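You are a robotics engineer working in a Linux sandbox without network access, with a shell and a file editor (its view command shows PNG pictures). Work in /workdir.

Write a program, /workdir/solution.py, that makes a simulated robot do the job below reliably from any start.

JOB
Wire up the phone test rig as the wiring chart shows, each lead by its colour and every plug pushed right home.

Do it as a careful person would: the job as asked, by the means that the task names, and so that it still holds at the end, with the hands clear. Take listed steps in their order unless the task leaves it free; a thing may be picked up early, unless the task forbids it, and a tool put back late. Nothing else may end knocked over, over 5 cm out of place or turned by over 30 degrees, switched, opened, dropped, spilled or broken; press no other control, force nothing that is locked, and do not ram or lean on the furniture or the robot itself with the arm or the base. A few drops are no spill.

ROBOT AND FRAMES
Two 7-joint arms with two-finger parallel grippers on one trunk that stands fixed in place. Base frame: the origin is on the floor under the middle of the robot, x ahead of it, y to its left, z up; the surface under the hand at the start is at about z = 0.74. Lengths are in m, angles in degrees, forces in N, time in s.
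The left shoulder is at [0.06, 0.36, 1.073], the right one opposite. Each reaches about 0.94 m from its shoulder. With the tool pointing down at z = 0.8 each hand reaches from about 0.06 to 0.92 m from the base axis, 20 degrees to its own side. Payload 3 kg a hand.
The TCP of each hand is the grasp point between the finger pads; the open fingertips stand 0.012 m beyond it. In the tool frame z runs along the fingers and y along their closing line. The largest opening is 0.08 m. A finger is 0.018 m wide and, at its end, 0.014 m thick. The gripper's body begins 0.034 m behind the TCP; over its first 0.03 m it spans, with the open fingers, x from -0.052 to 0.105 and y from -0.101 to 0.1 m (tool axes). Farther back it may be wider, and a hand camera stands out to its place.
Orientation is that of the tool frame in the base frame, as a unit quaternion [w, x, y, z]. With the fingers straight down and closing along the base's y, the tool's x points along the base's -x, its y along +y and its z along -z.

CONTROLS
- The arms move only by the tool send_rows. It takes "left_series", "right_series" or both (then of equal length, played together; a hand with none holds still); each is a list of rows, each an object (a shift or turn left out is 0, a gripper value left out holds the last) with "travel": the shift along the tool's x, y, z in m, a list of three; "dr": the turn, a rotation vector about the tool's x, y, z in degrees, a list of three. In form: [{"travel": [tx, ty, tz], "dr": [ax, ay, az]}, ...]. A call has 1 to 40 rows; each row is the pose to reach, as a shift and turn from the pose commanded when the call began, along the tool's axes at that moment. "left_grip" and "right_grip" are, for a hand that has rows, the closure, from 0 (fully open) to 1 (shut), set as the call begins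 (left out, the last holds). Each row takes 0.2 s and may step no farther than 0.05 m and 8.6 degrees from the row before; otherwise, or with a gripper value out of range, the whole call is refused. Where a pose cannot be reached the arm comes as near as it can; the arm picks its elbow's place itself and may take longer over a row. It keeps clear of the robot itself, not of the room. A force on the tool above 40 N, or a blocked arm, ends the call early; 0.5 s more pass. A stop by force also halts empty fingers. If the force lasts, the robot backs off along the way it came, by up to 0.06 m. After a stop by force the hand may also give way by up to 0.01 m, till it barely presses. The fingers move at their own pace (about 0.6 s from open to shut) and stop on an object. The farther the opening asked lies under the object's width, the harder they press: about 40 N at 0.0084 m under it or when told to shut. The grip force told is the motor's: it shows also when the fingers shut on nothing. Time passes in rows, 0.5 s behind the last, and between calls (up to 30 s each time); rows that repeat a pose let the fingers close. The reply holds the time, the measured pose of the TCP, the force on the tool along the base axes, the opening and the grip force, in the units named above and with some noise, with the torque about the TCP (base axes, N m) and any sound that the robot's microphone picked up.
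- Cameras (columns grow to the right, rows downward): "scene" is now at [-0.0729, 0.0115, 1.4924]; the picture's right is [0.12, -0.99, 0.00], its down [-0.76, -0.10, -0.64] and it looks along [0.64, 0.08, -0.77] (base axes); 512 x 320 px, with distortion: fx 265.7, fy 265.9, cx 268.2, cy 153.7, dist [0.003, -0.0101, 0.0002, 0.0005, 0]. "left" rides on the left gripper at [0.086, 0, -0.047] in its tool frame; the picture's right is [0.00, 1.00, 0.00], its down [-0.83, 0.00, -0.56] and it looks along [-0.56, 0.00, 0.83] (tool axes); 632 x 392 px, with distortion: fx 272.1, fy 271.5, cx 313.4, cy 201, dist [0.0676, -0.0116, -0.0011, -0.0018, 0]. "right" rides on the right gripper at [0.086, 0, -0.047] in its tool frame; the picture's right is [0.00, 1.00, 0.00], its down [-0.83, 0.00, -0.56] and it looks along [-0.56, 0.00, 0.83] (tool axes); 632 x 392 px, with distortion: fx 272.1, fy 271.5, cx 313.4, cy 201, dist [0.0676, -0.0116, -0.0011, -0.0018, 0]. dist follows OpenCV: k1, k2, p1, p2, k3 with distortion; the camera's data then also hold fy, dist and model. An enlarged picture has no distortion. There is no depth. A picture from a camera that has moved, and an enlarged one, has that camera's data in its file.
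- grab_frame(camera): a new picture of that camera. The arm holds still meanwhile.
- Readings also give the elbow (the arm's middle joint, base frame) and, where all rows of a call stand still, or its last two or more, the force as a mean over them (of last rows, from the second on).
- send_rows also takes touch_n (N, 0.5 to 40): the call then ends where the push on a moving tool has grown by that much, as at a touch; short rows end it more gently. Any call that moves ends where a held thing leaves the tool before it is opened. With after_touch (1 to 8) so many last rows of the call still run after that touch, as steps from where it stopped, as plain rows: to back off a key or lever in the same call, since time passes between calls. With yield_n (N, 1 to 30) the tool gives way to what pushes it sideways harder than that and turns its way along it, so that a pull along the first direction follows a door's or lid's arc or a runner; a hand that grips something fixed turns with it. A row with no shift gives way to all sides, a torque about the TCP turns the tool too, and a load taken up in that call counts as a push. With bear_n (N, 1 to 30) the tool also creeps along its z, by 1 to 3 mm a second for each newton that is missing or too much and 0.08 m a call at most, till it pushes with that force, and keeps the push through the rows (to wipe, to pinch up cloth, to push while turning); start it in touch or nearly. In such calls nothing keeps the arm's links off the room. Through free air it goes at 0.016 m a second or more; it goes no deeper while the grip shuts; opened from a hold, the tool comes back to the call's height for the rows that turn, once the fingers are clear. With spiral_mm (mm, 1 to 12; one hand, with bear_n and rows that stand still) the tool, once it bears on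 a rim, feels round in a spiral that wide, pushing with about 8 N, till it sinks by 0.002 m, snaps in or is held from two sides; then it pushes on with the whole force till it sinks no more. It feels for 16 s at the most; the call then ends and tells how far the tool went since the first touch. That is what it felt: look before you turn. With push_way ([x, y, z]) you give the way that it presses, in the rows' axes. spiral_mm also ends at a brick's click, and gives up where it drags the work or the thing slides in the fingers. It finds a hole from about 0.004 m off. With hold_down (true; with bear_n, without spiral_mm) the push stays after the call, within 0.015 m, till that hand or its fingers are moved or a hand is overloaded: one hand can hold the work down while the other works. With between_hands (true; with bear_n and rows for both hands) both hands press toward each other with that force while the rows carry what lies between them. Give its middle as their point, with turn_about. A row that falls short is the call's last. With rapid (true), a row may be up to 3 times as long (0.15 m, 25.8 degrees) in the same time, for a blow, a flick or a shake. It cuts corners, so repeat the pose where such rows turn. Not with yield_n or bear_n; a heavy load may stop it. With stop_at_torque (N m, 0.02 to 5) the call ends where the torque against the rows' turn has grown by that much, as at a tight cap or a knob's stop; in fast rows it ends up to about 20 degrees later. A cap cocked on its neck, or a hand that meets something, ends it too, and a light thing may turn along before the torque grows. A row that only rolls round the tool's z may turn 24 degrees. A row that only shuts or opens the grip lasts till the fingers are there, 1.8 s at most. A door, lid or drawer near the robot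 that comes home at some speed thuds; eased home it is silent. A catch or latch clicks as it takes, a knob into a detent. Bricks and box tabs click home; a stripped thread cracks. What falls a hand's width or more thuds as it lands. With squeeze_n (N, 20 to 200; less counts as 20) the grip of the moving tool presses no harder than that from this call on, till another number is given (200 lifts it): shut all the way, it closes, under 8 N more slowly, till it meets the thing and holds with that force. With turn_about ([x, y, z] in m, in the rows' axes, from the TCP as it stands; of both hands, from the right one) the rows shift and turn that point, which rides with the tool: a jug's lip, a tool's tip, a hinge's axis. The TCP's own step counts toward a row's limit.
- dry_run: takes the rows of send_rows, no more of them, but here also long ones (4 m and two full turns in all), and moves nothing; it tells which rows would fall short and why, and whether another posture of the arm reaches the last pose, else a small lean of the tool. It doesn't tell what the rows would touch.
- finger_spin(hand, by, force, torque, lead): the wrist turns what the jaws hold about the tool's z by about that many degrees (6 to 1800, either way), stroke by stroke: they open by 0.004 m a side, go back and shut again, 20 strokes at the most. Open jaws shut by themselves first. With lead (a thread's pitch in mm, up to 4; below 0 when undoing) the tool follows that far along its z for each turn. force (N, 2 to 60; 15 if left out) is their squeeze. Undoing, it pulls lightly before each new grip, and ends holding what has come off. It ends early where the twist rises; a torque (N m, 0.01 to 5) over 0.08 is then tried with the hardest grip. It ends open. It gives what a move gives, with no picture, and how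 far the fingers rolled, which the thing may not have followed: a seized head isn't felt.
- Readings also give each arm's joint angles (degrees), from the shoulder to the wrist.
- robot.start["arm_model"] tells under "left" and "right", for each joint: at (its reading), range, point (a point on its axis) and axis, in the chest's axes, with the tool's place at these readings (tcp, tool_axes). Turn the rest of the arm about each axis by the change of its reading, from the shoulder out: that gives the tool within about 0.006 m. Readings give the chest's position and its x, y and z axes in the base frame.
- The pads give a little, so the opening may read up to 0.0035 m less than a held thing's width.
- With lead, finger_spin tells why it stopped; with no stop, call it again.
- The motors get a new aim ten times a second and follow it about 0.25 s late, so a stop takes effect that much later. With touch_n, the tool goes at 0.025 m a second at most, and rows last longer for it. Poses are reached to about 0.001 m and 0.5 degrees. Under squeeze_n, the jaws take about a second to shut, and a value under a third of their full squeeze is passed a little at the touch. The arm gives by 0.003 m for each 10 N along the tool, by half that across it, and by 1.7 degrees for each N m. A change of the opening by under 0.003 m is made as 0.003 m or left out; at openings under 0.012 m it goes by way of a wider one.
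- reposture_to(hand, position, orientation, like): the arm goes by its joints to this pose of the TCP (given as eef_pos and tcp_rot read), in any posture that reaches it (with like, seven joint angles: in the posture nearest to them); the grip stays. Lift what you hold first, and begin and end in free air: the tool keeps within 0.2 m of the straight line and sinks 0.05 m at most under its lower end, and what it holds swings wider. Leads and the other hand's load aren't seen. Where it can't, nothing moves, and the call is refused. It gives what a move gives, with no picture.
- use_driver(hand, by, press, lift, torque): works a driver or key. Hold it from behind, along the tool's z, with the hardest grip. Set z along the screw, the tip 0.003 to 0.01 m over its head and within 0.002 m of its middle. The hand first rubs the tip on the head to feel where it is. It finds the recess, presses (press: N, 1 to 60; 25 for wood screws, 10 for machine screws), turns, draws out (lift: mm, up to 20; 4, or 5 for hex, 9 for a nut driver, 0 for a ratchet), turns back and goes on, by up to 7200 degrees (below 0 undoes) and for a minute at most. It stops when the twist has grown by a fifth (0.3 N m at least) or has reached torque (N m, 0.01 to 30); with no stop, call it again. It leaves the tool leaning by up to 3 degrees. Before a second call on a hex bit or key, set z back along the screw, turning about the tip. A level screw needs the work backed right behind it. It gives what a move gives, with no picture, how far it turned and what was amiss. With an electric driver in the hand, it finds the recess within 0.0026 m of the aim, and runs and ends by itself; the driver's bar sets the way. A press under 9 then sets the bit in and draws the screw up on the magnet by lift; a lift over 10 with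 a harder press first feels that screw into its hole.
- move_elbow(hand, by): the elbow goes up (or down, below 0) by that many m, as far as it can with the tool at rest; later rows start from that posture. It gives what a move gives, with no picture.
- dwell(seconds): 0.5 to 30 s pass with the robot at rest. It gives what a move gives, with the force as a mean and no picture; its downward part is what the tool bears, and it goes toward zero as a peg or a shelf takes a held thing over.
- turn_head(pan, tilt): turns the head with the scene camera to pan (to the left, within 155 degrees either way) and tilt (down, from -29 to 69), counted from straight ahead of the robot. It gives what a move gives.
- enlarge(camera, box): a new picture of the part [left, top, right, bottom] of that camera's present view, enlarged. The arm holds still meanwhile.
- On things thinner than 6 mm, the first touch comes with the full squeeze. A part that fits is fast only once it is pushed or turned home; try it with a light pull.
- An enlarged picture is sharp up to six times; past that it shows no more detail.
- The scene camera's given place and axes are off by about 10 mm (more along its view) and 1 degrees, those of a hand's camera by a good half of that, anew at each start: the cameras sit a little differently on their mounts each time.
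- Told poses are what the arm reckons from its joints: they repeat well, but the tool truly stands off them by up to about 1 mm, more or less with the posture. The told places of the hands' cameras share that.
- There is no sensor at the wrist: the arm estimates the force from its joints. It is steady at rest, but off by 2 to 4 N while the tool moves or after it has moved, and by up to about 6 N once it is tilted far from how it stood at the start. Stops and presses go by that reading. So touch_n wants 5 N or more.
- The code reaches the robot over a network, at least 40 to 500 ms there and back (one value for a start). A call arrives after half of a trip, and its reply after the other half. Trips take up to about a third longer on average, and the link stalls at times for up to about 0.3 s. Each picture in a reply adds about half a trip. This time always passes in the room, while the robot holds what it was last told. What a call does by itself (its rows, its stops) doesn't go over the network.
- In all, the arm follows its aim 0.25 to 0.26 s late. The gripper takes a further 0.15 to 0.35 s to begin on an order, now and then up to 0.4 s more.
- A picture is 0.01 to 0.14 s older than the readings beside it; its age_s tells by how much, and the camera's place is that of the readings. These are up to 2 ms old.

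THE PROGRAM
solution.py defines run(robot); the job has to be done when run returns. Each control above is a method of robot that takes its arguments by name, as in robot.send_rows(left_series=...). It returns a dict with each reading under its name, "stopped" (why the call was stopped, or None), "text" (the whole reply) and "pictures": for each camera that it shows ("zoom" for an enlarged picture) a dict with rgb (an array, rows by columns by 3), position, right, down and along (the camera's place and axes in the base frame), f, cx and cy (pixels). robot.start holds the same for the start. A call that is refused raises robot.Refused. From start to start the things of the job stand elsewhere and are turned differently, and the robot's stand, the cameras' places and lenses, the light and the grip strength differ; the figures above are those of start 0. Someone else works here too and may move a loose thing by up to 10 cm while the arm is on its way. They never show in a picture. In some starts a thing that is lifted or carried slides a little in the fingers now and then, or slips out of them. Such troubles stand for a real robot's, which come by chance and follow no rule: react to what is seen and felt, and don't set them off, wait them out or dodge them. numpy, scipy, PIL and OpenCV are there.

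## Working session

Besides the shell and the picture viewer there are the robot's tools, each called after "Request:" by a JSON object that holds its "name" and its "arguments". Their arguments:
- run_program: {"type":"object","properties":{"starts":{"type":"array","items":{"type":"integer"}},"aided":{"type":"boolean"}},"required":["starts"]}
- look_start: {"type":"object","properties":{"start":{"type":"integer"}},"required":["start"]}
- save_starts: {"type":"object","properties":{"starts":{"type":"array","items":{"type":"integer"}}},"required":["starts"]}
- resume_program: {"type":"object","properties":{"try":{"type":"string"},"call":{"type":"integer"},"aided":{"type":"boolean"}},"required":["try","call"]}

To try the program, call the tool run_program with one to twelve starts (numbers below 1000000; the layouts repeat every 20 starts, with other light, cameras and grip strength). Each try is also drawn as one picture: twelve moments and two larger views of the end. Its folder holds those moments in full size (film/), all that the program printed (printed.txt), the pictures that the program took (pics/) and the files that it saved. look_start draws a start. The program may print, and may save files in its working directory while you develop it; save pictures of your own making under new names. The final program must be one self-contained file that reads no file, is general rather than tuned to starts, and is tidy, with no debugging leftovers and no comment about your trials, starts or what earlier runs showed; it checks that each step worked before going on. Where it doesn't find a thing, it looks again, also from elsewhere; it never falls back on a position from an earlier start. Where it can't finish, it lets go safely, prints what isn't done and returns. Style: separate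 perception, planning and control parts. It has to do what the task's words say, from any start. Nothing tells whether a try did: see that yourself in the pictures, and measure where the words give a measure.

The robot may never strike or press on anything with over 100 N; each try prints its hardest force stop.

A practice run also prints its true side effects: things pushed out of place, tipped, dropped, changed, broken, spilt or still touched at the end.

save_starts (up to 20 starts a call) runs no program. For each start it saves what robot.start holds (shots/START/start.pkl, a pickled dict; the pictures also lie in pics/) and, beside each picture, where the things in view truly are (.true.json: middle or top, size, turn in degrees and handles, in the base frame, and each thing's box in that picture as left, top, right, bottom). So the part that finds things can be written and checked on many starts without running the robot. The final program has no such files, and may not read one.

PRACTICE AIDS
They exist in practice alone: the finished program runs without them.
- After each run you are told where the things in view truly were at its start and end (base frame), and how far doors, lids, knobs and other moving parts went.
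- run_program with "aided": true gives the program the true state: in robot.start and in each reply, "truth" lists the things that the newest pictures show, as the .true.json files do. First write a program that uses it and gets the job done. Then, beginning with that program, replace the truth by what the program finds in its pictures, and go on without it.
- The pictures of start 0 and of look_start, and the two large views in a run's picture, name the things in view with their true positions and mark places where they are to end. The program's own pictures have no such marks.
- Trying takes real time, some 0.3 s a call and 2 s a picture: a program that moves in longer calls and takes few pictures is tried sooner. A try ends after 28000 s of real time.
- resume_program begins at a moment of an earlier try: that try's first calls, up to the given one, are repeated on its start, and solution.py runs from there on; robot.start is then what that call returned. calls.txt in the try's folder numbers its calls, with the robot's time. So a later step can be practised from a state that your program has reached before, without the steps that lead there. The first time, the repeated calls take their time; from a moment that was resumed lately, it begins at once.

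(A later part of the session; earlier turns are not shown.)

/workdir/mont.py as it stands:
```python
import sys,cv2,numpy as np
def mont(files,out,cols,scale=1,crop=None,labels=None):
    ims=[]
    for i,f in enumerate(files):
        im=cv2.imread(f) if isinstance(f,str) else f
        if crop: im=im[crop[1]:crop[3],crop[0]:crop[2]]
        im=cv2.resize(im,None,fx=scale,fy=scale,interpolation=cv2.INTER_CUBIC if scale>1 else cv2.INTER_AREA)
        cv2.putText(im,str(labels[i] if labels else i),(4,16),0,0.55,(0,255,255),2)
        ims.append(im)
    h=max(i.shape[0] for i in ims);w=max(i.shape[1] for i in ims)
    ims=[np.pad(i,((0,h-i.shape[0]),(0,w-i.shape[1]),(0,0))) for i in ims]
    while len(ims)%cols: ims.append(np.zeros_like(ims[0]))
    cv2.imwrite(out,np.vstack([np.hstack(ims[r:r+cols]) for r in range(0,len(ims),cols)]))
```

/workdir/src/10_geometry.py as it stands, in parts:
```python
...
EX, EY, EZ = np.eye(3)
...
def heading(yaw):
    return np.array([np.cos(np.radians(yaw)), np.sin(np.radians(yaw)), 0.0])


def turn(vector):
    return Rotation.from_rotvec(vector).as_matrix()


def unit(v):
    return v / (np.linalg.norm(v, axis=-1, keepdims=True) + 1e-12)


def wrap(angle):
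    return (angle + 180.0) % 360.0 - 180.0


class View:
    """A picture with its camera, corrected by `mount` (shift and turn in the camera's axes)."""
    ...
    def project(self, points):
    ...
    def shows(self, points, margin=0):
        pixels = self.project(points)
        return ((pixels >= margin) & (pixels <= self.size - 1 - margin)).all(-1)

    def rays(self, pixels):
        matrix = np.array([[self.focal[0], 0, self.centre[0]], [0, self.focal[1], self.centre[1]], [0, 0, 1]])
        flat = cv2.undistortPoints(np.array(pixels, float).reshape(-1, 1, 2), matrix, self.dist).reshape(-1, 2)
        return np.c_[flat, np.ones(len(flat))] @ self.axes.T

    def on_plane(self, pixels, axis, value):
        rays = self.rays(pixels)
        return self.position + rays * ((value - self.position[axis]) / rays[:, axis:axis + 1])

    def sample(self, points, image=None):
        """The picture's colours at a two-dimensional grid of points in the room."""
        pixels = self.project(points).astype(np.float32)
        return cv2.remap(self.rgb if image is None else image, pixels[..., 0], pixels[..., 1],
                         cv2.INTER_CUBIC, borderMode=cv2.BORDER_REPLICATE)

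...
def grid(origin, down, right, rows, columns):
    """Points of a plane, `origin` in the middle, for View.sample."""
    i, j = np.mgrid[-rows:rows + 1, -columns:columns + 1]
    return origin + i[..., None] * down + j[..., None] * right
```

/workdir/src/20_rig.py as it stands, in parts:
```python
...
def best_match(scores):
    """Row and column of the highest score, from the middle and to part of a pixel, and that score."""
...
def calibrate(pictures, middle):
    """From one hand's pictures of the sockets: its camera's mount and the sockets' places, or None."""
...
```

View /workdir/tmp/a.png

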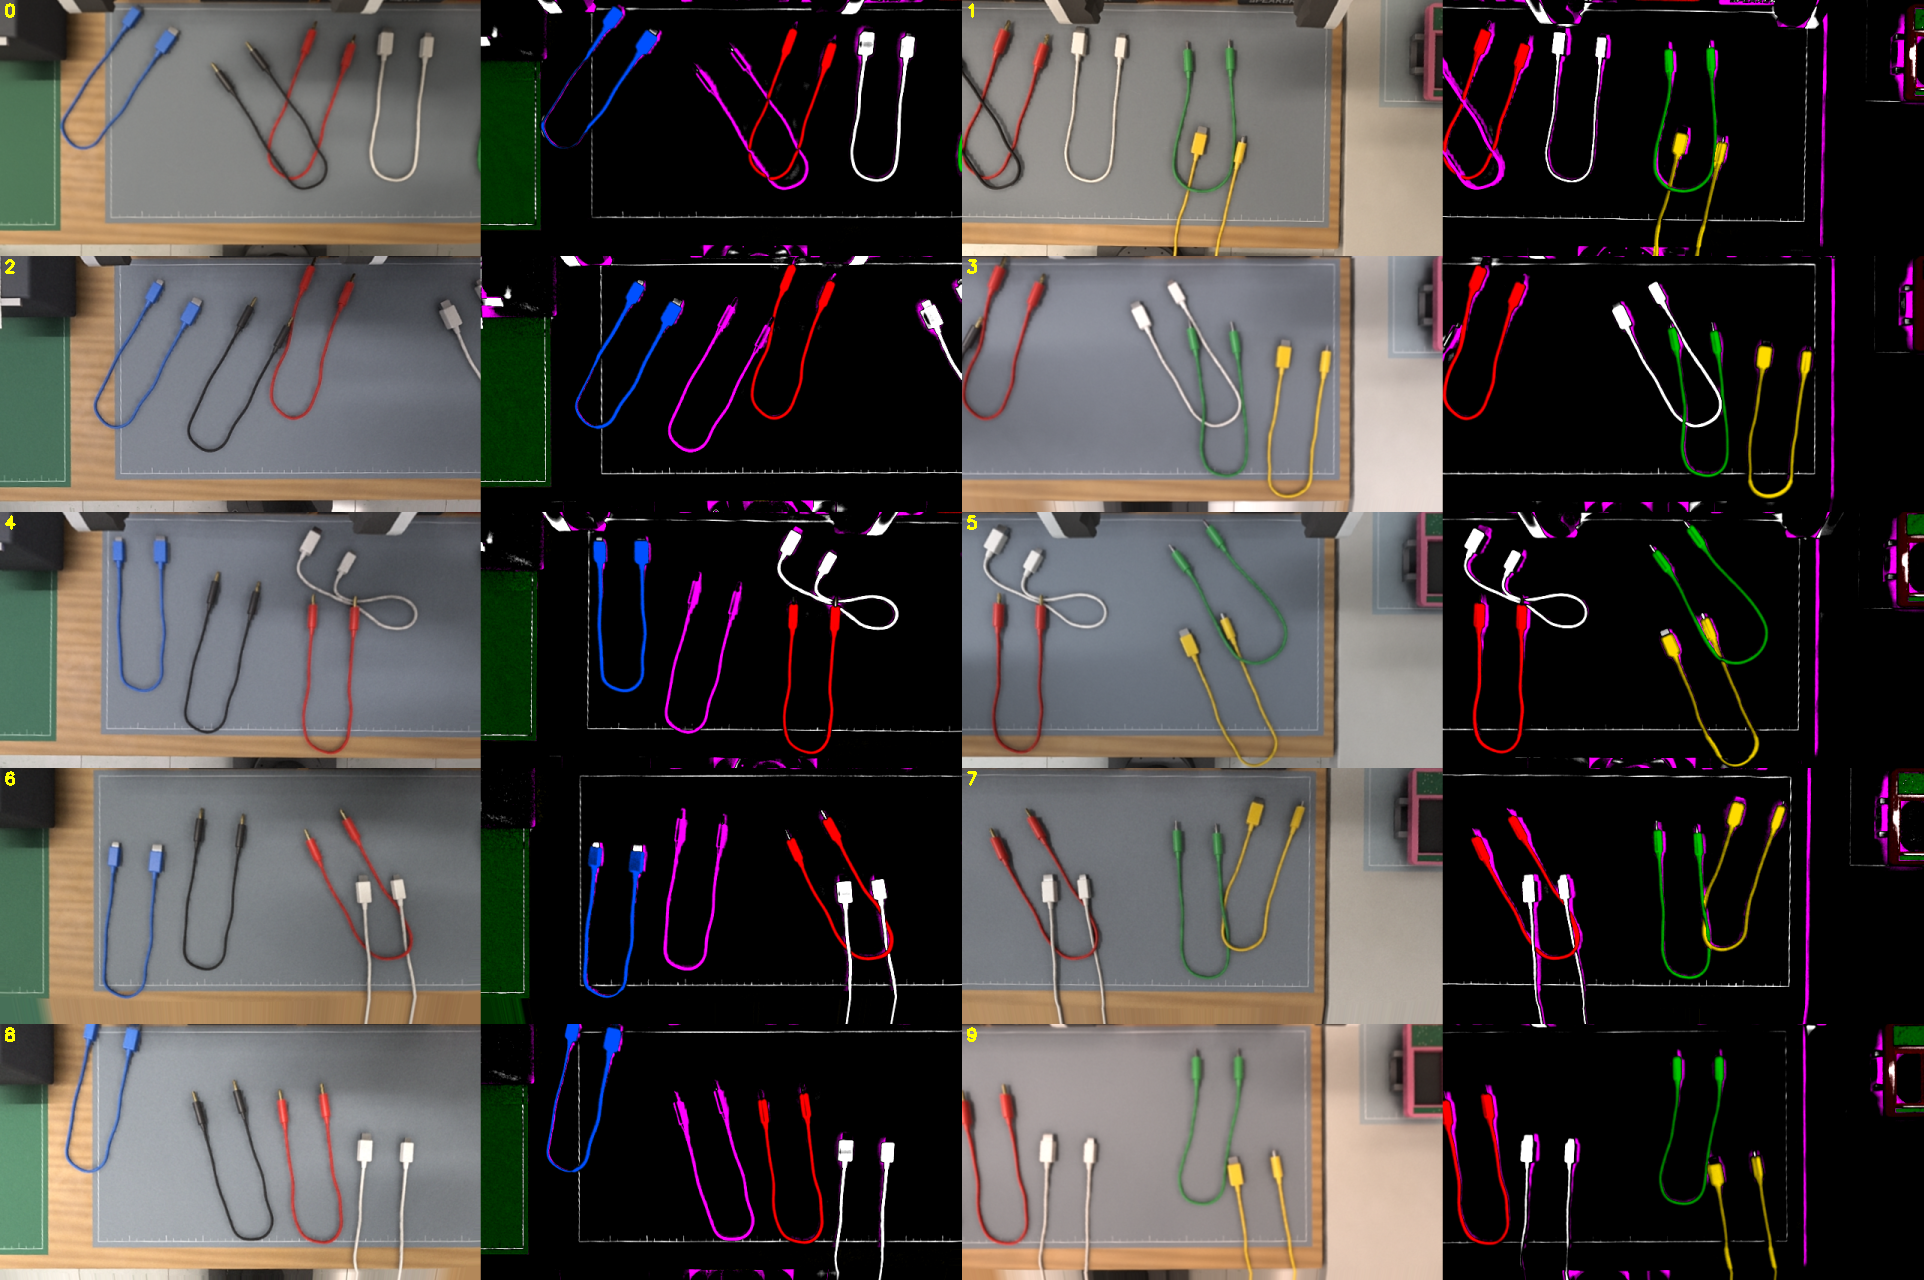

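```bash
cd /workdir && cat > src/00_head.py <<'E'
"""Wires up the phone test rig as its wiring chart shows.

The program reads the chart, calibrates each hand's camera on the rig's sockets, and then plugs in one
end of a lead after the other: find it, take it, measure it in the fingers, aim it, push it home.
"""
from collections import namedtuple

import cv2
import numpy as np
from scipy import ndimage
from scipy.optimize import least_squares, linear_sum_assignment
from scipy.spatial.transform import Rotation

# ======================================================================
# The shapes of the things
# ======================================================================

TABLE_Z = 0.74
SOCKET_HEIGHT = 0.0355
METER_HEIGHT = 0.078

# The sockets from left to right, as on the chart; the offset is along the row from the meter's middle.
Socket = namedtuple("Socket", "name kind offset hand")
SOCKETS = [
    Socket("blue phone", "phone", 0.2975, "left"),
    Socket("supply USB", "usb", 0.2175, "left"),
    Socket("supply OUT+", "banana", 0.166, "left"),
    Socket("supply OUT-", "banana", 0.124, "left"),
    Socket("meter IN+", "banana", 0.0603, "left"),
    Socket("meter IN-", "banana", 0.0223, "left"),
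    Socket("meter USB A", "usb", -0.020, "right"),
    Socket("meter USB B", "usb", -0.060, "right"),
    Socket("red phone", "phone", -0.1488, "right"),
    Socket("red phone jack", "audio", -0.1756, "right"),
    Socket("speaker AUX", "audio", -0.2405, "right"),
    Socket("speaker DC", "power", -0.2825, "right"),
]

# The lines drawn round a socket: (radius,) or (half width, half height).
SOCKET_OUTLINES = {
    "phone": [(0.0053, 0.0023)],
    "usb": [(0.0072, 0.00335)],
    "banana": [(0.0029,), (0.008,)],
    "audio": [(0.0025,)],
    "power": [(0.0035,)],
}

# The devices: right side and left side from the meter's middle, and height.
DEVICES = [(0.256, 0.338, 0.046), (0.098, 0.245, 0.099), (-0.085, 0.080, 0.080),
           (-0.190, -0.107, 0.045), (-0.304, -0.215, 0.106)]

# A plug's body, and the length of the metal tip before it. A plug's place is the middle of its body's front.
Shape = namedtuple("Shape", "length width height tip")
SHAPES = {
    "phone": Shape(0.026, 0.013, 0.008, 0.007),
    "usb": Shape(0.028, 0.016, 0.009, 0.009),
    "banana": Shape(0.030, 0.011, 0.011, 0.015),
    "audio": Shape(0.028, 0.011, 0.011, 0.014),
    "power": Shape(0.028, 0.011, 0.011, 0.009),
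}
BOOT_LENGTH = 0.009

# The leads' colours as log(red / green), log(blue / green); white and black have no tint.
TINTS = {"blue": (-0.34, 0.40), "red": (1.0, -0.08), "yellow": (0.2, -1.2), "green": (-0.7, -0.62)}
COLOURS = [*TINTS, "white", "black"]
MAT_TINT = (-0.03, 0.05)

E
cat > src/30_leads.py <<'E'

# ======================================================================
# Perception: the leads and their plugs
# ======================================================================

Plug = namedtuple("Plug", "colour kind front yaw score")


def tint_of(rgb):
    logs = np.log(rgb.astype(np.float32) + 8)
    return logs[..., [0, 2]] - logs[..., 1:2]


def lightness_of(rgb):
    return np.log(rgb.astype(np.float32).mean(-1) + 8)


def likeness(tint, colour):
    """About 1 for the lead's own tint, 0 for grey, and less for other tints."""
    own = np.array(TINTS[colour], np.float32)
    return (tint @ own - 1.2 * abs(tint @ np.float32([own[1], -own[0]]))) / (own @ own)


def disc(radius):
    return cv2.getStructuringElement(cv2.MORPH_ELLIPSE, (2 * radius + 1, 2 * radius + 1))


class TableMap:
    """The table before the rig as seen from above, in cells of 1 mm, with a share of each lead's colour per cell."""

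    STEP, DEPTH, HALF_WIDTH = 0.001, 0.32, 0.33

    def __init__(self, view, face, hidden):
        rows, columns = int(self.DEPTH / 2 / self.STEP), int(self.HALF_WIDTH / self.STEP)
        middle = np.array([face + 0.004 - self.DEPTH / 2, view.position[1], TABLE_Z + 0.005])
        self.points = grid(middle, -self.STEP * EX, -self.STEP * EY, rows, columns)
        self.rgb = view.sample(self.points)
        covered = np.zeros(view.rgb.shape[:2], np.uint8)
        for corners in hidden:
            cv2.fillConvexPoly(covered, cv2.convexHull(view.project(corners).astype(np.int32)), 255)
        self.seen = view.shows(self.points) & (view.sample(self.points, covered) < 128)
        self.shares = self._colour_shares()

    def _colour_shares(self):
        tint = tint_of(self.rgb)
        tint -= np.median(tint[30:250, 200:-200].reshape(-1, 2), 0) - np.float32(MAT_TINT)
        raw = {colour: likeness(tint, colour) for colour in TINTS}
        grey = cv2.cvtColor(self.rgb, cv2.COLOR_RGB2GRAY)
        ground = cv2.medianBlur(grey, 41) + 8.0
        coloured = 2 * np.maximum(np.linalg.norm(tint, axis=-1) - 0.2, 0)
        without_glints = cv2.morphologyEx(self.rgb.max(2), cv2.MORPH_OPEN, disc(3))
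        without_lines = cv2.morphologyEx(grey, cv2.MORPH_OPEN, disc(1))
        raw["white"] = np.log((without_lines + 8.0) / ground) / 0.35 - coloured
        raw["black"] = np.log(ground / (without_glints + 8.0)) / 0.65 - coloured
        return {colour: (np.clip(1.5 * share - 0.25, 0, 1) * self.seen).astype(np.float32)
                for colour, share in raw.items()}

    def cells(self, points):
        """Row and column of points in the room."""
        return (self.points[0, 0, :2] - np.asarray(points)[..., :2]) / self.STEP

    def read(self, layer, points):
        return ndimage.map_coordinates(layer, np.moveaxis(self.cells(points), -1, 0), order=1)

    def find_plugs(self, colour, kind):
        """What may be plugs of this colour and kind, the likeliest first."""
        shape, share = SHAPES[kind], self.shares[colour]
        thick = cv2.GaussianBlur(share, (0, 0), 0.004 / self.STEP)
        labels, _ = ndimage.label(thick > 0.45)
        template, plugs = plug_template(shape, self.STEP), []
        for number, window in enumerate(ndimage.find_objects(labels), 1):
            blob = self.points[window][labels[window] == number]
            if not 25 < len(blob) < 2500:
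                continue
            reach = int(np.ptp(blob[:, :2], axis=0).max() / 2 / self.STEP) + 3
            for yaw in range(-180, 180, 6):
                ahead, left = heading(yaw), heading(yaw + 90)
                patch = grid(blob.mean(0), -self.STEP * ahead, -self.STEP * left,
                             template.shape[0] // 2 + reach, template.shape[1] // 2 + reach)
                scores = cv2.matchTemplate(self.read(share, patch), template, cv2.TM_CCORR)
                i, j, score = best_match(scores)
                front = blob.mean(0) + (shape.length / 2 - i * self.STEP) * ahead - j * self.STEP * left
                plugs.append(Plug(colour, kind, np.r_[front[:2], TABLE_Z + shape.height / 2], float(yaw), score))
        return distinct([plug for plug in plugs if plug.score > 0.4])

    def trace_cable(self, plug, length=0.14, step=0.004):
        """Points along the plug's cable, from its boot on."""
        yaw = plug.yaw + 180
        path = [plug.front + (SHAPES[plug.kind].length + BOOT_LENGTH) * heading(yaw)]
        bends = np.arange(-30, 31, 3.0)
        while len(path) * step < length:
            ways = np.array([heading(yaw + bend) for bend in bends])
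            ahead = path[-1] + ways[:, None] * np.arange(0.002, 0.0131, 0.001)[:, None]
            shares = self.read(self.shares[plug.colour], ahead).mean(1) - 0.002 * abs(bends)
            if shares.max() < 0.15:
                break
            yaw += bends[shares.argmax()]
            path.append(path[-1] + step * heading(yaw))
        return np.array(path)


def plug_template(shape, step):
    """Weights, round the body's middle and with the tip up, that sum to 1 over a plug with its cable."""
    back, side = np.mgrid[-36:37, -14:15] * step
    side, half = abs(side), shape.length / 2
    body = (abs(back) < half) & (side < shape.width / 2)
    cable = (back >= half) & (back < half + 0.016) & (side < 0.0025)
    around = ~body & (abs(back) < half + 0.004) & (side < shape.width / 2 + 0.004) & ~((back > 0) & (side < 0.004))
    beside = (back > half + 0.002) & (back < half + 0.016) & (side > 0.005) & (side < 0.009)
    before = (back < -half - 0.003) & (back > -half - shape.tip - 0.008) & (side < 0.003)
    parts = ((body, 0.75), (cable, 0.25), (around, -0.6), (beside, -0.2), (before, -0.15))
    return sum(part * weight / part.sum() for part, weight in parts).astype(np.float32)


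def middle_of(plug):
    return plug.front - SHAPES[plug.kind].length / 2 * heading(plug.yaw)


def distinct(plugs):
    """The best of each group of finds that lie in the same place."""
    kept = []
    for plug in sorted(plugs, key=lambda plug: -plug.score):
        if all(np.linalg.norm(middle_of(plug) - middle_of(other)) > 0.012 for other in kept):
            kept.append(plug)
    return kept


def body_points(shape):
    """Points whose hull is the plug's body, in its own axes: x ahead, z up, the front at 0."""
    angles = np.radians(np.arange(0, 360, 10))
    ring, edge = np.c_[np.cos(angles), np.sin(angles)], 0.0015
    if shape.width == shape.height:
        radius = shape.width / 2
        sections = [(0.0, radius * ring), (0.0008 - shape.length, radius * ring), (-shape.length, (radius - 0.0008) * ring)]
    else:
        core = np.sign(ring + 1e-9) * [shape.width / 2 - edge, shape.height / 2 - edge]
        sections = [(x, core + edge * np.cos(angle) * ring) for angle in np.radians([0, 30, 60, 90])
                    for x in (edge * (np.sin(angle) - 1), edge * (1 - np.sin(angle)) - shape.length)]
    return np.vstack([np.c_[np.full(len(section), x), section] for x, section in sections])


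def outline(view, points, count=90):
    """The silhouette of the points' hull, evenly spaced: mixing weights for the points, and outward normals."""
    pixels = view.project(points)
    hull = cv2.convexHull(pixels.astype(np.float32), returnPoints=False).ravel()
    sides = pixels[np.roll(hull, -1)] - pixels[hull]
    lengths = np.linalg.norm(sides, axis=1) + 1e-9
    ends = np.cumsum(lengths)
    at = (np.arange(count) + 0.5) / count * ends[-1]
    side = np.searchsorted(ends, at)
    part = 1 - (ends[side] - at) / lengths[side]
    weights = np.zeros((count, len(points)))
    weights[np.arange(count), hull[side]] = 1 - part
    weights[np.arange(count), np.roll(hull, -1)[side]] = part
    normals = unit(sides[side] @ [[0, -1], [1, 0]])
    return weights, normals * np.sign((normals * (weights @ pixels - pixels.mean(0))).sum())


class OutlineFit:
    """Fits the silhouette of a plug's body to the edges of a picture."""

    def __init__(self, view, colour, kind, dark_ground=False):
        self.view, self.points = view, body_points(SHAPES[kind])
        light = lightness_of(view.rgb)
        if colour in TINTS:
            own = np.array(TINTS[colour], np.float32)
            signed, either_way = tint_of(view.rgb) @ own / (own @ own) / 0.3, light / 1.2
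        elif colour == "white":
            signed, either_way = light / 0.25, light / 1.2
        else:
            signed, either_way = (0 * light, light / 0.2) if dark_ground else (-light / 0.3, light / 1.2)
        self.layers = cv2.GaussianBlur(np.dstack([signed, either_way]), (0, 0), 0.8)

    def _edges(self, pixels, normals, reach):
        """Edge strength from 0 to 1 along each normal, in steps of half a pixel."""
        along = np.arange(-2 * reach - 4, 2 * reach + 5) / 2
        at = (pixels[:, None] + normals[:, None] * along[:, None]).astype(np.float32)
        values = cv2.remap(self.layers, at[..., 0], at[..., 1], cv2.INTER_LINEAR, borderMode=cv2.BORDER_REPLICATE)
        fall = values[:, :-8] - values[:, 8:]
        strength = np.maximum(fall[..., 0], 0) + abs(fall[..., 1])
        peak = np.maximum(ndimage.maximum_filter1d(strength, 13, axis=1), 1.0)
        return strength / peak

    def run(self, place, start, spread, steps=11):
        """The values within `spread` of `start` for which `place(points, values)` fits best, and how well (0 to 1)."""
        values, spread, quality = np.array(start, float), np.array(spread, float), 0.0
        lattice = np.stack(np.meshgrid(*[np.linspace(-1, 1, steps)] * len(values)), -1).reshape(-1, len(values))
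        for shrink in (1.0, 0.5, 0.25, 0.12, 0.05):
            weights, normals = outline(self.view, place(self.points, values))
            rim = weights @ self.points
            pixels = self.view.project(place(rim, values))
            moves = np.array([((self.view.project(place(rim, values + 0.01 * shift)) - pixels) * normals).sum(1) * 100
                              for shift in np.diag(spread * shrink)])
            reach = int(abs(moves).sum(0).max()) + 2
            edges = self._edges(pixels, normals, reach)
            edges = ndimage.gaussian_filter1d(edges, max(1.0, 2 * np.abs(moves).max(0).mean() / steps), axis=1)
            index = np.rint(2 * (lattice @ moves + reach)).astype(int)
            scores = edges[np.arange(len(rim)), index].mean(1) - 0.004 * (lattice ** 2).sum(1)
            values += lattice[scores.argmax()] * spread * shrink
            quality = float(scores.max())
        return values, quality


def refit_plug(view, plug, kind=None):
    """The plug's place on the table as this closer picture shows it, with the fit's quality as its score."""
    kind = kind or plug.kind
    shape, middle = SHAPES[kind], np.r_[middle_of(plug)[:2], TABLE_Z + SHAPES[kind].height / 2]

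    def place(points, values):
        return middle + [*values[:2], 0] + (points + shape.length / 2 * EX) @ turn(np.radians(values[2]) * EZ).T

    values, quality = OutlineFit(view, plug.colour, kind).run(place, [0, 0, plug.yaw], [0.005, 0.005, 12], steps=21)
    return Plug(plug.colour, kind, place(np.zeros(3), values), wrap(values[2]), quality)
E
cat >> src/10_geometry.py <<'E'
E
sed -i 's/^    DEBUG(errors=errors)\n//' src/20_rig.py
cat > S.py <<'E'
import glob as _g, json, pickle, time
DBG={}
def DEBUG(**k): DBG.update(k)
for _f in sorted(_g.glob('/workdir/src/*.py')): exec(compile(open(_f).read(),_f,'exec'))
from mont import mont
np.set_printoptions(precision=4,suppress=True,linewidth=200)
def load(path):
    p=json.load(open(path+'.json')); p['rgb']=cv2.imread(path+'.png')[:,:,::-1].copy(); return p
CAM_AXES=np.array([[0,1,0],[-0.828,0,-0.5607],[-0.5607,0,0.828]]).T
def toolframe(l,h):
    st=l['state']; q=st[h+'_tcp_rot']
    return np.array(st[h+'_eef_pos']),Rotation.from_quat([*q[1:],q[0]]).as_matrix()
def tri(obs):
    A=np.zeros((3,3));b=np.zeros(3)
    for v,uv in obs:
        d=unit(v.rays([uv])[0]); M=np.eye(3)-np.outer(d,d); A+=M;b+=M@v.position
    return np.linalg.solve(A,b)
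def true_plug(t):
    c,k=t['name'].split()[:2]; s=SHAPES[k]; yaw=wrap(t['yaw']+90)
    return Plug(c,k,np.array(t['centre'])+heading(yaw)*((0.009+s.length+s.tip)/2-s.tip),yaw,1)
def draw_pts(im,v,pts,col=(0,255,0)):
    w,n=outline(v,pts)
    for p in v.project(w@pts): cv2.circle(im,(int(p[0]*8),int(p[1]*8)),6,col,-1,cv2.LINE_AA,3)
def plug_pts(p): return p.front+body_points(SHAPES[p.kind])@turn(np.radians(p.yaw)*EZ).T
KINDS={'blue':['phone','usb'],'red':['banana'],'black':['banana'],'white':['usb','phone'],'yellow':['usb','power'],'green':['audio']}
E
cat > t9.py <<'E'
from S import *
C=pickle.load(open('tmp/cal.pkl','rb'))
for s in (0,1,3,4,10,17):
    L=pickle.load(open(f'runs/004_start{s}/log.pkl','rb'))
    for l in L:
        if l['tag']=='top':
            v=View(l['pic'],C[s,l['cam']][0]); fx=C[s,l['cam']][1][5,0]
            t0=time.time(); M=TableMap(v,fx,[])
            T=[true_plug(t) for t in l['truth'] if 'plug' in t['name']]
            out=[]
            for c in (['blue','red','black'] if l['cam']=='left' else ['white','yellow','green']):
                for p in distinct(sum([M.find_plugs(c,k) for k in KINDS[c]],[])):
                    t=min(T,key=lambda t:np.linalg.norm(t.front-p.front)); d=(p.front-t.front)*1000
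                    out.append(f"{c[:3]} {p.kind[:3]} {p.score:.2f} "+(f"[{d[0]:.0f},{d[1]:.0f},{wrap(p.yaw-t.yaw):.0f}{'' if t.kind==p.kind else ' KIND'}]" if np.linalg.norm(d)<15 else f"??{p.front[0]-fx:.2f},{p.front[1]:.2f},{p.yaw:.0f}"))
            print(s,l['cam'],f'{time.time()-t0:.1f}s',' | '.join(out))
E
python3 t9.py
```

```text
0 left 0.9s blu usb 0.84 [0,-3,-1 KIND] | blu usb 0.76 [-1,-2,-1] | red ban 0.87 [3,-1,0] | red ban 0.85 [3,-1,2] | red ban 0.68 ??-0.08,0.07,162 | red ban 0.66 ??-0.10,0.01,168 | bla ban 0.80 [1,-0,0] | bla ban 0.79 [1,-1,0] | bla ban 0.65 ??-0.13,0.15,-138 | bla ban 0.64 ??-0.10,0.11,-138 | bla ban 0.54 ??0.00,0.20,90 | bla ban 0.53 ??0.00,0.11,-84 | bla ban 0.51 ??-0.20,0.12,42 | bla ban 0.51 ??-0.24,0.09,-150 | bla ban 0.43 ??-0.00,-0.04,90 | bla ban 0.42 ??-0.01,0.15,102 | bla ban 0.41 ??0.00,-0.11,-84
0 right 1.3s whi pho 0.89 [4,-2,0] | whi usb 0.84 [5,-2,0] | whi usb 0.77 ??0.00,-0.01,36 | whi usb 0.74 ??-0.03,-0.03,-144 | whi pho 0.67 ??-0.11,-0.51,174 | whi pho 0.64 ??-0.04,-0.52,-6 | whi pho 0.62 ??-0.06,-0.51,6 | whi pho 0.61 ??-0.04,-0.38,162 | whi pho 0.41 ??0.00,-0.27,90 | yel usb 0.77 [2,-2,0] | yel pow 0.69 [0,0,0] | yel pow 0.47 ??-0.23,-0.26,174 | gre aud 0.77 ??-0.06,-0.25,0 | gre aud 0.77 ??-0.07,-0.19,0 | gre aud 0.62 ??-0.11,-0.20,-174 | gre aud 0.61 ??-0.10,-0.25,174
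1 left 0.7s blu usb 0.88 [-1,-2,1 KIND] | blu usb 0.81 [-1,-0,1] | red ban 0.87 [-0,-1,-2] | red ban 0.87 [-1,-0,-2] | red ban 0.68 ??-0.09,0.15,156 | red ban 0.66 ??-0.12,0.10,156 | bla ban 0.86 [-1,-1,-1] | bla ban 0.81 [-0,-2,-1] | bla ban 0.68 ??-0.12,0.26,156 | bla ban 0.67 ??-0.14,0.22,156 | bla ban 0.54 ??0.00,0.21,-84 | bla ban 0.52 ??0.00,0.30,90 | bla ban 0.51 ??-0.08,0.58,-174 | bla ban 0.43 ??-0.08,0.55,-102 | bla ban 0.41 ??-0.01,0.25,102
1 right 1.0s whi pho 0.90 [2,1,1] | whi usb 0.86 [2,1,1] | whi pho 0.68 ??-0.03,-0.42,-6 | whi pho 0.66 ??-0.10,-0.42,-180 | whi usb 0.57 ??-0.05,-0.41,6 | yel pow 0.80 [1,-1,1] | yel usb 0.79 [1,-1,0] | yel pow 0.61 ??-0.15,-0.21,144 | gre aud 0.77 ??-0.05,-0.06,18 | gre aud 0.76 ??-0.03,-0.11,18 | gre aud 0.59 ??-0.07,-0.12,-162 | gre aud 0.59 ??-0.09,-0.06,-174
3 left 0.8s blu usb 0.88 [-0,-2,-1 KIND] | blu usb 0.79 [-1,-1,-1] | red ban 0.86 [3,-2,-2] | red ban 0.86 [4,-2,-2] | red ban 0.68 ??-0.05,0.09,150 | red ban 0.67 ??-0.08,0.03,162 | bla ban 0.81 [2,-3,-2] | bla ban 0.81 [1,-2,-2] | bla ban 0.66 ??-0.11,0.17,156 | bla ban 0.60 ??0.00,0.21,90 | bla ban 0.60 ??-0.13,0.12,144 | bla ban 0.55 ??-0.00,0.16,-96 | bla ban 0.55 ??-0.08,0.48,-174 | bla ban 0.51 ??0.00,-0.03,90 | bla ban 0.51 ??0.00,0.11,-90 | bla ban 0.49 ??0.00,-0.12,-90 | bla ban 0.48 ??-0.00,-0.08,-96 | bla ban 0.45 ??-0.08,0.45,-114
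3 right 1.2s whi usb 0.90 [1,2,0 KIND] | whi usb 0.83 [2,1,-2] | whi pho 0.69 ??-0.11,-0.52,-180 | whi pho 0.65 ??-0.03,-0.52,-6 | whi pho 0.61 ??-0.04,-0.51,6 | yel pow 0.78 [0,0,1] | yel usb 0.76 [-0,1,1] | gre aud 0.75 ??-0.10,-0.24,12 | gre aud 0.75 ??-0.10,-0.18,12 | gre aud 0.58 ??-0.13,-0.19,-162 | gre aud 0.55 ??-0.14,-0.25,-168
4 left 0.7s blu usb 0.87 [4,-1,-1 KIND] | blu usb 0.77 [3,-1,-1] | red ban 0.85 [1,1,2] | red ban 0.84 [0,-1,-4] | red ban 0.64 ??-0.17,0.10,-180 | red ban 0.62 ??-0.17,0.05,-180 | red ban 0.46 ??-0.00,-0.13,-96 | red ban 0.46 ??-0.00,-0.09,96 | bla ban 0.80 [2,-0,2] | bla ban 0.76 [3,-0,2] | bla ban 0.63 ??-0.15,0.18,174 | bla ban 0.61 ??-0.14,0.24,174 | bla ban 0.53 ??0.00,0.25,90 | bla ban 0.53 ??0.00,0.15,-90 | bla ban 0.53 ??-0.00,0.22,96 | bla ban 0.42 ??-0.00,-0.03,90 | bla ban 0.40 ??0.01,0.23,78
4 right 1.2s whi pho 0.88 [5,3,5] | whi usb 0.83 [5,4,5] | whi usb 0.72 ??0.00,0.04,36 | whi usb 0.71 ??-0.03,0.02,-144 | whi pho 0.68 ??-0.10,-0.46,174 | whi pho 0.63 ??-0.05,-0.46,6 | whi pho 0.54 [9,1,-106 KIND] | whi usb 0.50 ??-0.06,0.12,162 | whi pho 0.41 ??-0.04,-0.46,96 | yel usb 0.78 [2,-0,1] | yel pow 0.76 [0,0,1] | yel pow 0.57 ??-0.18,-0.21,-162 | gre aud 0.76 ??-0.02,-0.18,36 | gre aud 0.76 ??-0.05,-0.13,36 | gre aud 0.60 ??-0.05,-0.20,-150 | gre aud 0.59 ??-0.08,-0.16,-138
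10 left 0.8s blu usb 0.70 [-0,0,0 KIND] | blu usb 0.62 [-0,-1,0] | blu pho 0.50 ??-0.14,0.21,162 | blu pho 0.47 ??-0.15,0.16,156 | red ban 0.88 [1,1,0] | red ban 0.84 [0,1,1] | red ban 0.65 ??-0.13,-0.07,-150 | red ban 0.60 ??-0.11,-0.12,-162 | red ban 0.45 ??-0.25,-0.19,-174 | red ban 0.40 ??-0.20,-0.19,-6 | bla ban 0.79 [2,0,2] | bla ban 0.71 [1,1,2] | bla ban 0.60 ??-0.12,0.04,-180 | bla ban 0.59 ??-0.11,0.09,-180 | bla ban 0.50 ??-0.00,0.01,-96 | bla ban 0.49 ??0.01,0.11,84 | bla ban 0.47 ??-0.00,-0.18,-96 | bla ban 0.45 ??-0.00,-0.10,96 | bla ban 0.44 ??-0.27,0.07,-102 | bla ban 0.42 ??-0.26,0.11,78 | bla ban 0.42 ??-0.00,-0.13,90
10 right 0.8s whi pho 0.83 [8,2,-2] | whi usb 0.78 [11,3,2] | whi pho 0.67 ??-0.03,-0.62,-6 | whi pho 0.66 ??-0.10,-0.61,174 | whi pho 0.60 ??-0.05,-0.61,6 | whi pho 0.53 ??-0.18,-0.18,-156 | whi pho 0.49 ??-0.03,-0.61,84 | whi pho 0.47 ??-0.04,-0.66,-90 | whi usb 0.43 ??-0.18,-0.13,-150 | yel pow 0.81 [1,-1,0] | yel usb 0.78 [1,-2,-3] | yel pow 0.63 ??-0.09,-0.45,156 | yel pow 0.51 ??-0.09,-0.40,174 | gre aud 0.77 ??-0.09,-0.35,6 | gre aud 0.75 ??-0.08,-0.30,6 | gre aud 0.58 ??-0.12,-0.30,174 | gre aud 0.58 ??-0.13,-0.35,-180
17 left 0.7s blu usb 0.83 [-0,-1,1 KIND] | blu usb 0.69 [-0,-3,-5] | blu usb 0.50 ??-0.05,0.24,156 | red ban 0.84 [1,-0,-2] | red ban 0.83 [1,-1,-2] | red ban 0.62 ??-0.14,-0.03,-168 | red ban 0.61 ??-0.14,0.02,-168 | bla ban 0.79 [2,0,2] | bla ban 0.74 [2,0,2] | bla ban 0.64 ??-0.13,0.07,-156 | bla ban 0.61 ??-0.15,0.13,-156 | bla ban 0.57 ??0.00,0.16,90 | bla ban 0.50 ??-0.00,0.11,-96 | bla ban 0.50 ??0.00,0.05,-90 | bla ban 0.49 ??-0.00,-0.05,96 | bla ban 0.49 ??-0.00,-0.10,-96 | bla ban 0.46 ??0.01,-0.03,84 | bla ban 0.44 ??0.00,-0.17,-90 | bla ban 0.44 ??0.00,-0.01,90
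17 right 1.0s whi pho 0.83 [5,3,3] | whi usb 0.77 [7,3,3] | whi pho 0.70 ??-0.19,-0.13,174 | whi pho 0.69 ??-0.10,-0.57,-180 | whi pho 0.64 ??-0.03,-0.57,-6 | whi pho 0.62 ??-0.04,-0.56,6 | whi usb 0.49 ??-0.19,-0.09,-162 | whi usb 0.46 ??-0.03,-0.56,90 | whi pho 0.44 ??-0.03,-0.61,-84 | whi usb 0.40 ??-0.06,-0.56,18 | yel usb 0.70 [0,0,2] | yel pow 0.62 [-1,-0,2] | gre aud 0.77 ??-0.04,-0.28,0 | gre aud 0.77 ??-0.04,-0.34,0 | gre aud 0.62 ??-0.09,-0.28,-174 | gre aud 0.62 ??-0.09,-0.34,-174
```

```bash
cd /workdir && cat > t10.py <<'E'
from S import *
L=pickle.load(open('runs/005_start1/log.pkl','rb'))
print(L[5].keys())
ims=[]
mounts={}
c=np.array([0.705,0.064,0.7755])
for h,idx in (('left',range(0,5)),('right',range(11,16))):
    mounts[h]=L[idx[-1]+1].get('mount')
    if mounts[h] is None: mounts[h]=calibrate([L[i]['pic'] for i in idx],c)[0]
for i in (5,6,7,8,16,17,18,19,20):
    l=L[i]; v=View(l['pic'],mounts[l['cam']])
    T=[true_plug(t) for t in l['truth'] if 'plug' in t['name'] and (t['name']==l['tag'] or l['tag']=='green' and 'green' in t['name'])]
    if not T: T=[Plug('green','audio',np.array([0.705-0.05,-0.06,0.7455]),18,1)]
    t=min(T,key=lambda t:np.linalg.norm(v.project(t.front)-[316,196]))
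    t0=time.time()
    s=t._replace(front=t.front+[0.003,-0.002,0],yaw=t.yaw+7)
    res=[refit_plug(v,s,k) for k in KINDS[t.colour]]
    p=max(res,key=lambda p:p.score)
    print(l['tag'],[(r.kind,round(r.score,2)) for r in res],(p.front-t.front)*1000,round(p.yaw-t.yaw,1),time.time()-t0)
    im=v.rgb[...,::-1].copy(); draw_pts(im,v,plug_pts(p)); ims.append(im[::-1,::-1].copy())
mont(ims,'tmp/a.png',3,1)
E
python3 t10.py
```

```text
dict_keys(['cam', 'box', 'pic', 'tag', 'truth', 'mount', 'state'])
blue phone plug [('phone', 0.85), ('usb', 0.42)] [-1.4699  0.391   0.    ] -0.3 0.1139366626739502
blue usb plug [('phone', 0.49), ('usb', 0.84)] [-0.3424  0.567   0.5   ] -0.2 0.09234261512756348
red banana plug [('banana', 0.91)] [-0.3049  0.6705  0.5   ] 0.2 0.04804635047912598
black banana plug [('banana', 0.56)] [-0.5185  0.382   0.5   ] 0.4 0.04221200942993164
white usb plug [('usb', 0.89), ('phone', 0.4)] [-0.4239  0.2547  0.5   ] 0.0 0.08400630950927734
white phone plug [('usb', 0.44), ('phone', 0.88)] [0.2457 0.3222 0.    ] 0.0 0.09266304969787598
yellow usb plug [('usb', 0.88), ('power', 0.51)] [ 0.1198  0.416  -0.5   ] -0.0 0.0936276912689209
yellow power plug [('usb', 0.44), ('power', 0.82)] [-1.2557  0.4993  0.5   ] -0.5 0.09801912307739258
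green [('audio', 0.5)] [ 0.9398 -0.4653 -0.    ] -2.9 0.047255754470825195
```

View /workdir/tmp/a.png

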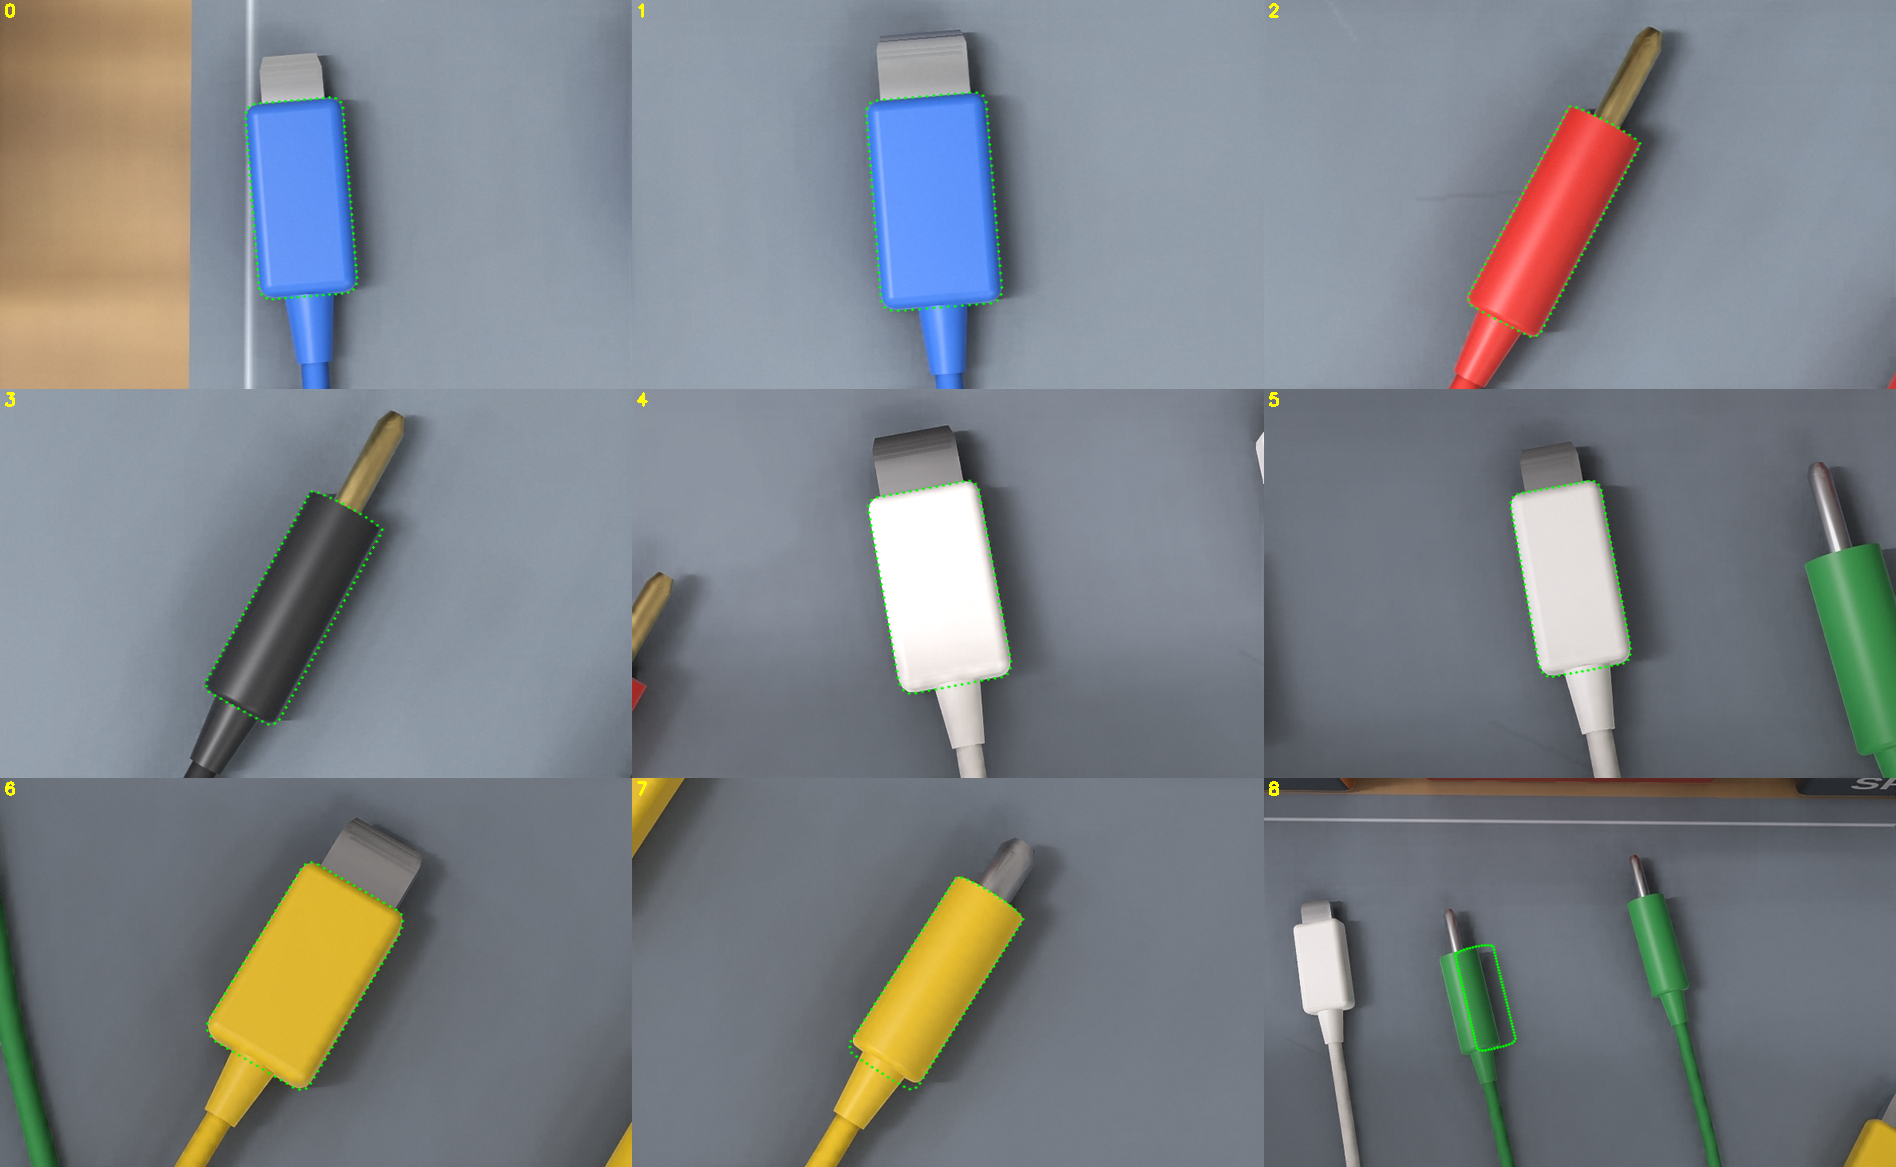

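```bash
cd /workdir && cat > t10.py <<'E'
from S import *
L=pickle.load(open('runs/005_start1/log.pkl','rb'))
ims=[]
mounts={'left':L[5]['mount'],'right':L[16]['mount']}
for i in (5,6,7,8,16,17,18,19,20,20.1):
    l=L[int(i)]; v=View(l['pic'],mounts[l['cam']])
    T=[true_plug(t) for t in l['truth'] if 'plug' in t['name'] and (t['name']==l['tag'] or l['tag']=='green' and 'green' in t['name'])]
    if not T:
        px=np.array([631,388])-np.array([[190,171],[382,117]][i>20]); T=[Plug('green','audio',v.on_plane([px],2,0.7455)[0],16,1)]
    t=min(T,key=lambda t:np.linalg.norm(v.project(t.front)-[316,196]))
    p=refit_plug(v,t); sh=SHAPES[p.kind]
    def place(points,x):
        q=points*[1,1+x[4]/sh.width,1+x[4]/sh.width*(sh.width==sh.height)]+np.where(points[...,:1]<-sh.length/2,-x[3],0)*EX
        return p.front+[x[0],x[1],0]+q@turn(np.radians(x[2])*EZ).T
    x,q=OutlineFit(v,p.colour,p.kind).run(place,[0,0,p.yaw,0,0],[0.001,0.001,2,0.002,0.0015],steps=7)
    print(l['tag'],round(p.score,2),round(q,2),'L,W',(sh.length+x[3])*1000,(sh.width+x[4])*1000)
    f=place(np.zeros(3),x); a=heading(x[2])
    im=v.sample(grid(f-0.01*a,-0.0001*a,-0.0001*heading(x[2]+90),300,100))[...,::-1].copy()
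    for k in range(-20,41): cv2.line(im,(0,200+k*10),(14 if k%5==0 else 6,200+k*10),(0,255,0),1)
    cv2.line(im,(0,200),(200,200),(0,255,0),1)
    ims.append(im)
mont(ims,'tmp/a.png',10,1)
E
python3 t10.py
```

```text
blue phone plug 0.85 0.94 L,W 25.666666666666664 12.875
blue usb plug 0.84 0.93 L,W 27.666666666666664 15.84
red banana plug 0.91 0.93 L,W 29.88 10.9
black banana plug 0.56 0.89 L,W 29.913333333333334 10.499999999999998
white usb plug 0.89 0.9 L,W 27.8 15.975
white phone plug 0.89 0.89 L,W 25.833333333333332 13.0
yellow usb plug 0.88 0.92 L,W 27.366666666666667 15.9
yellow power plug 0.82 0.91 L,W 26.700000000000003 10.985
green 0.88 0.91 L,W 27.833333333333336 10.75
green 0.88 0.91 L,W 27.753333333333334 10.75
```

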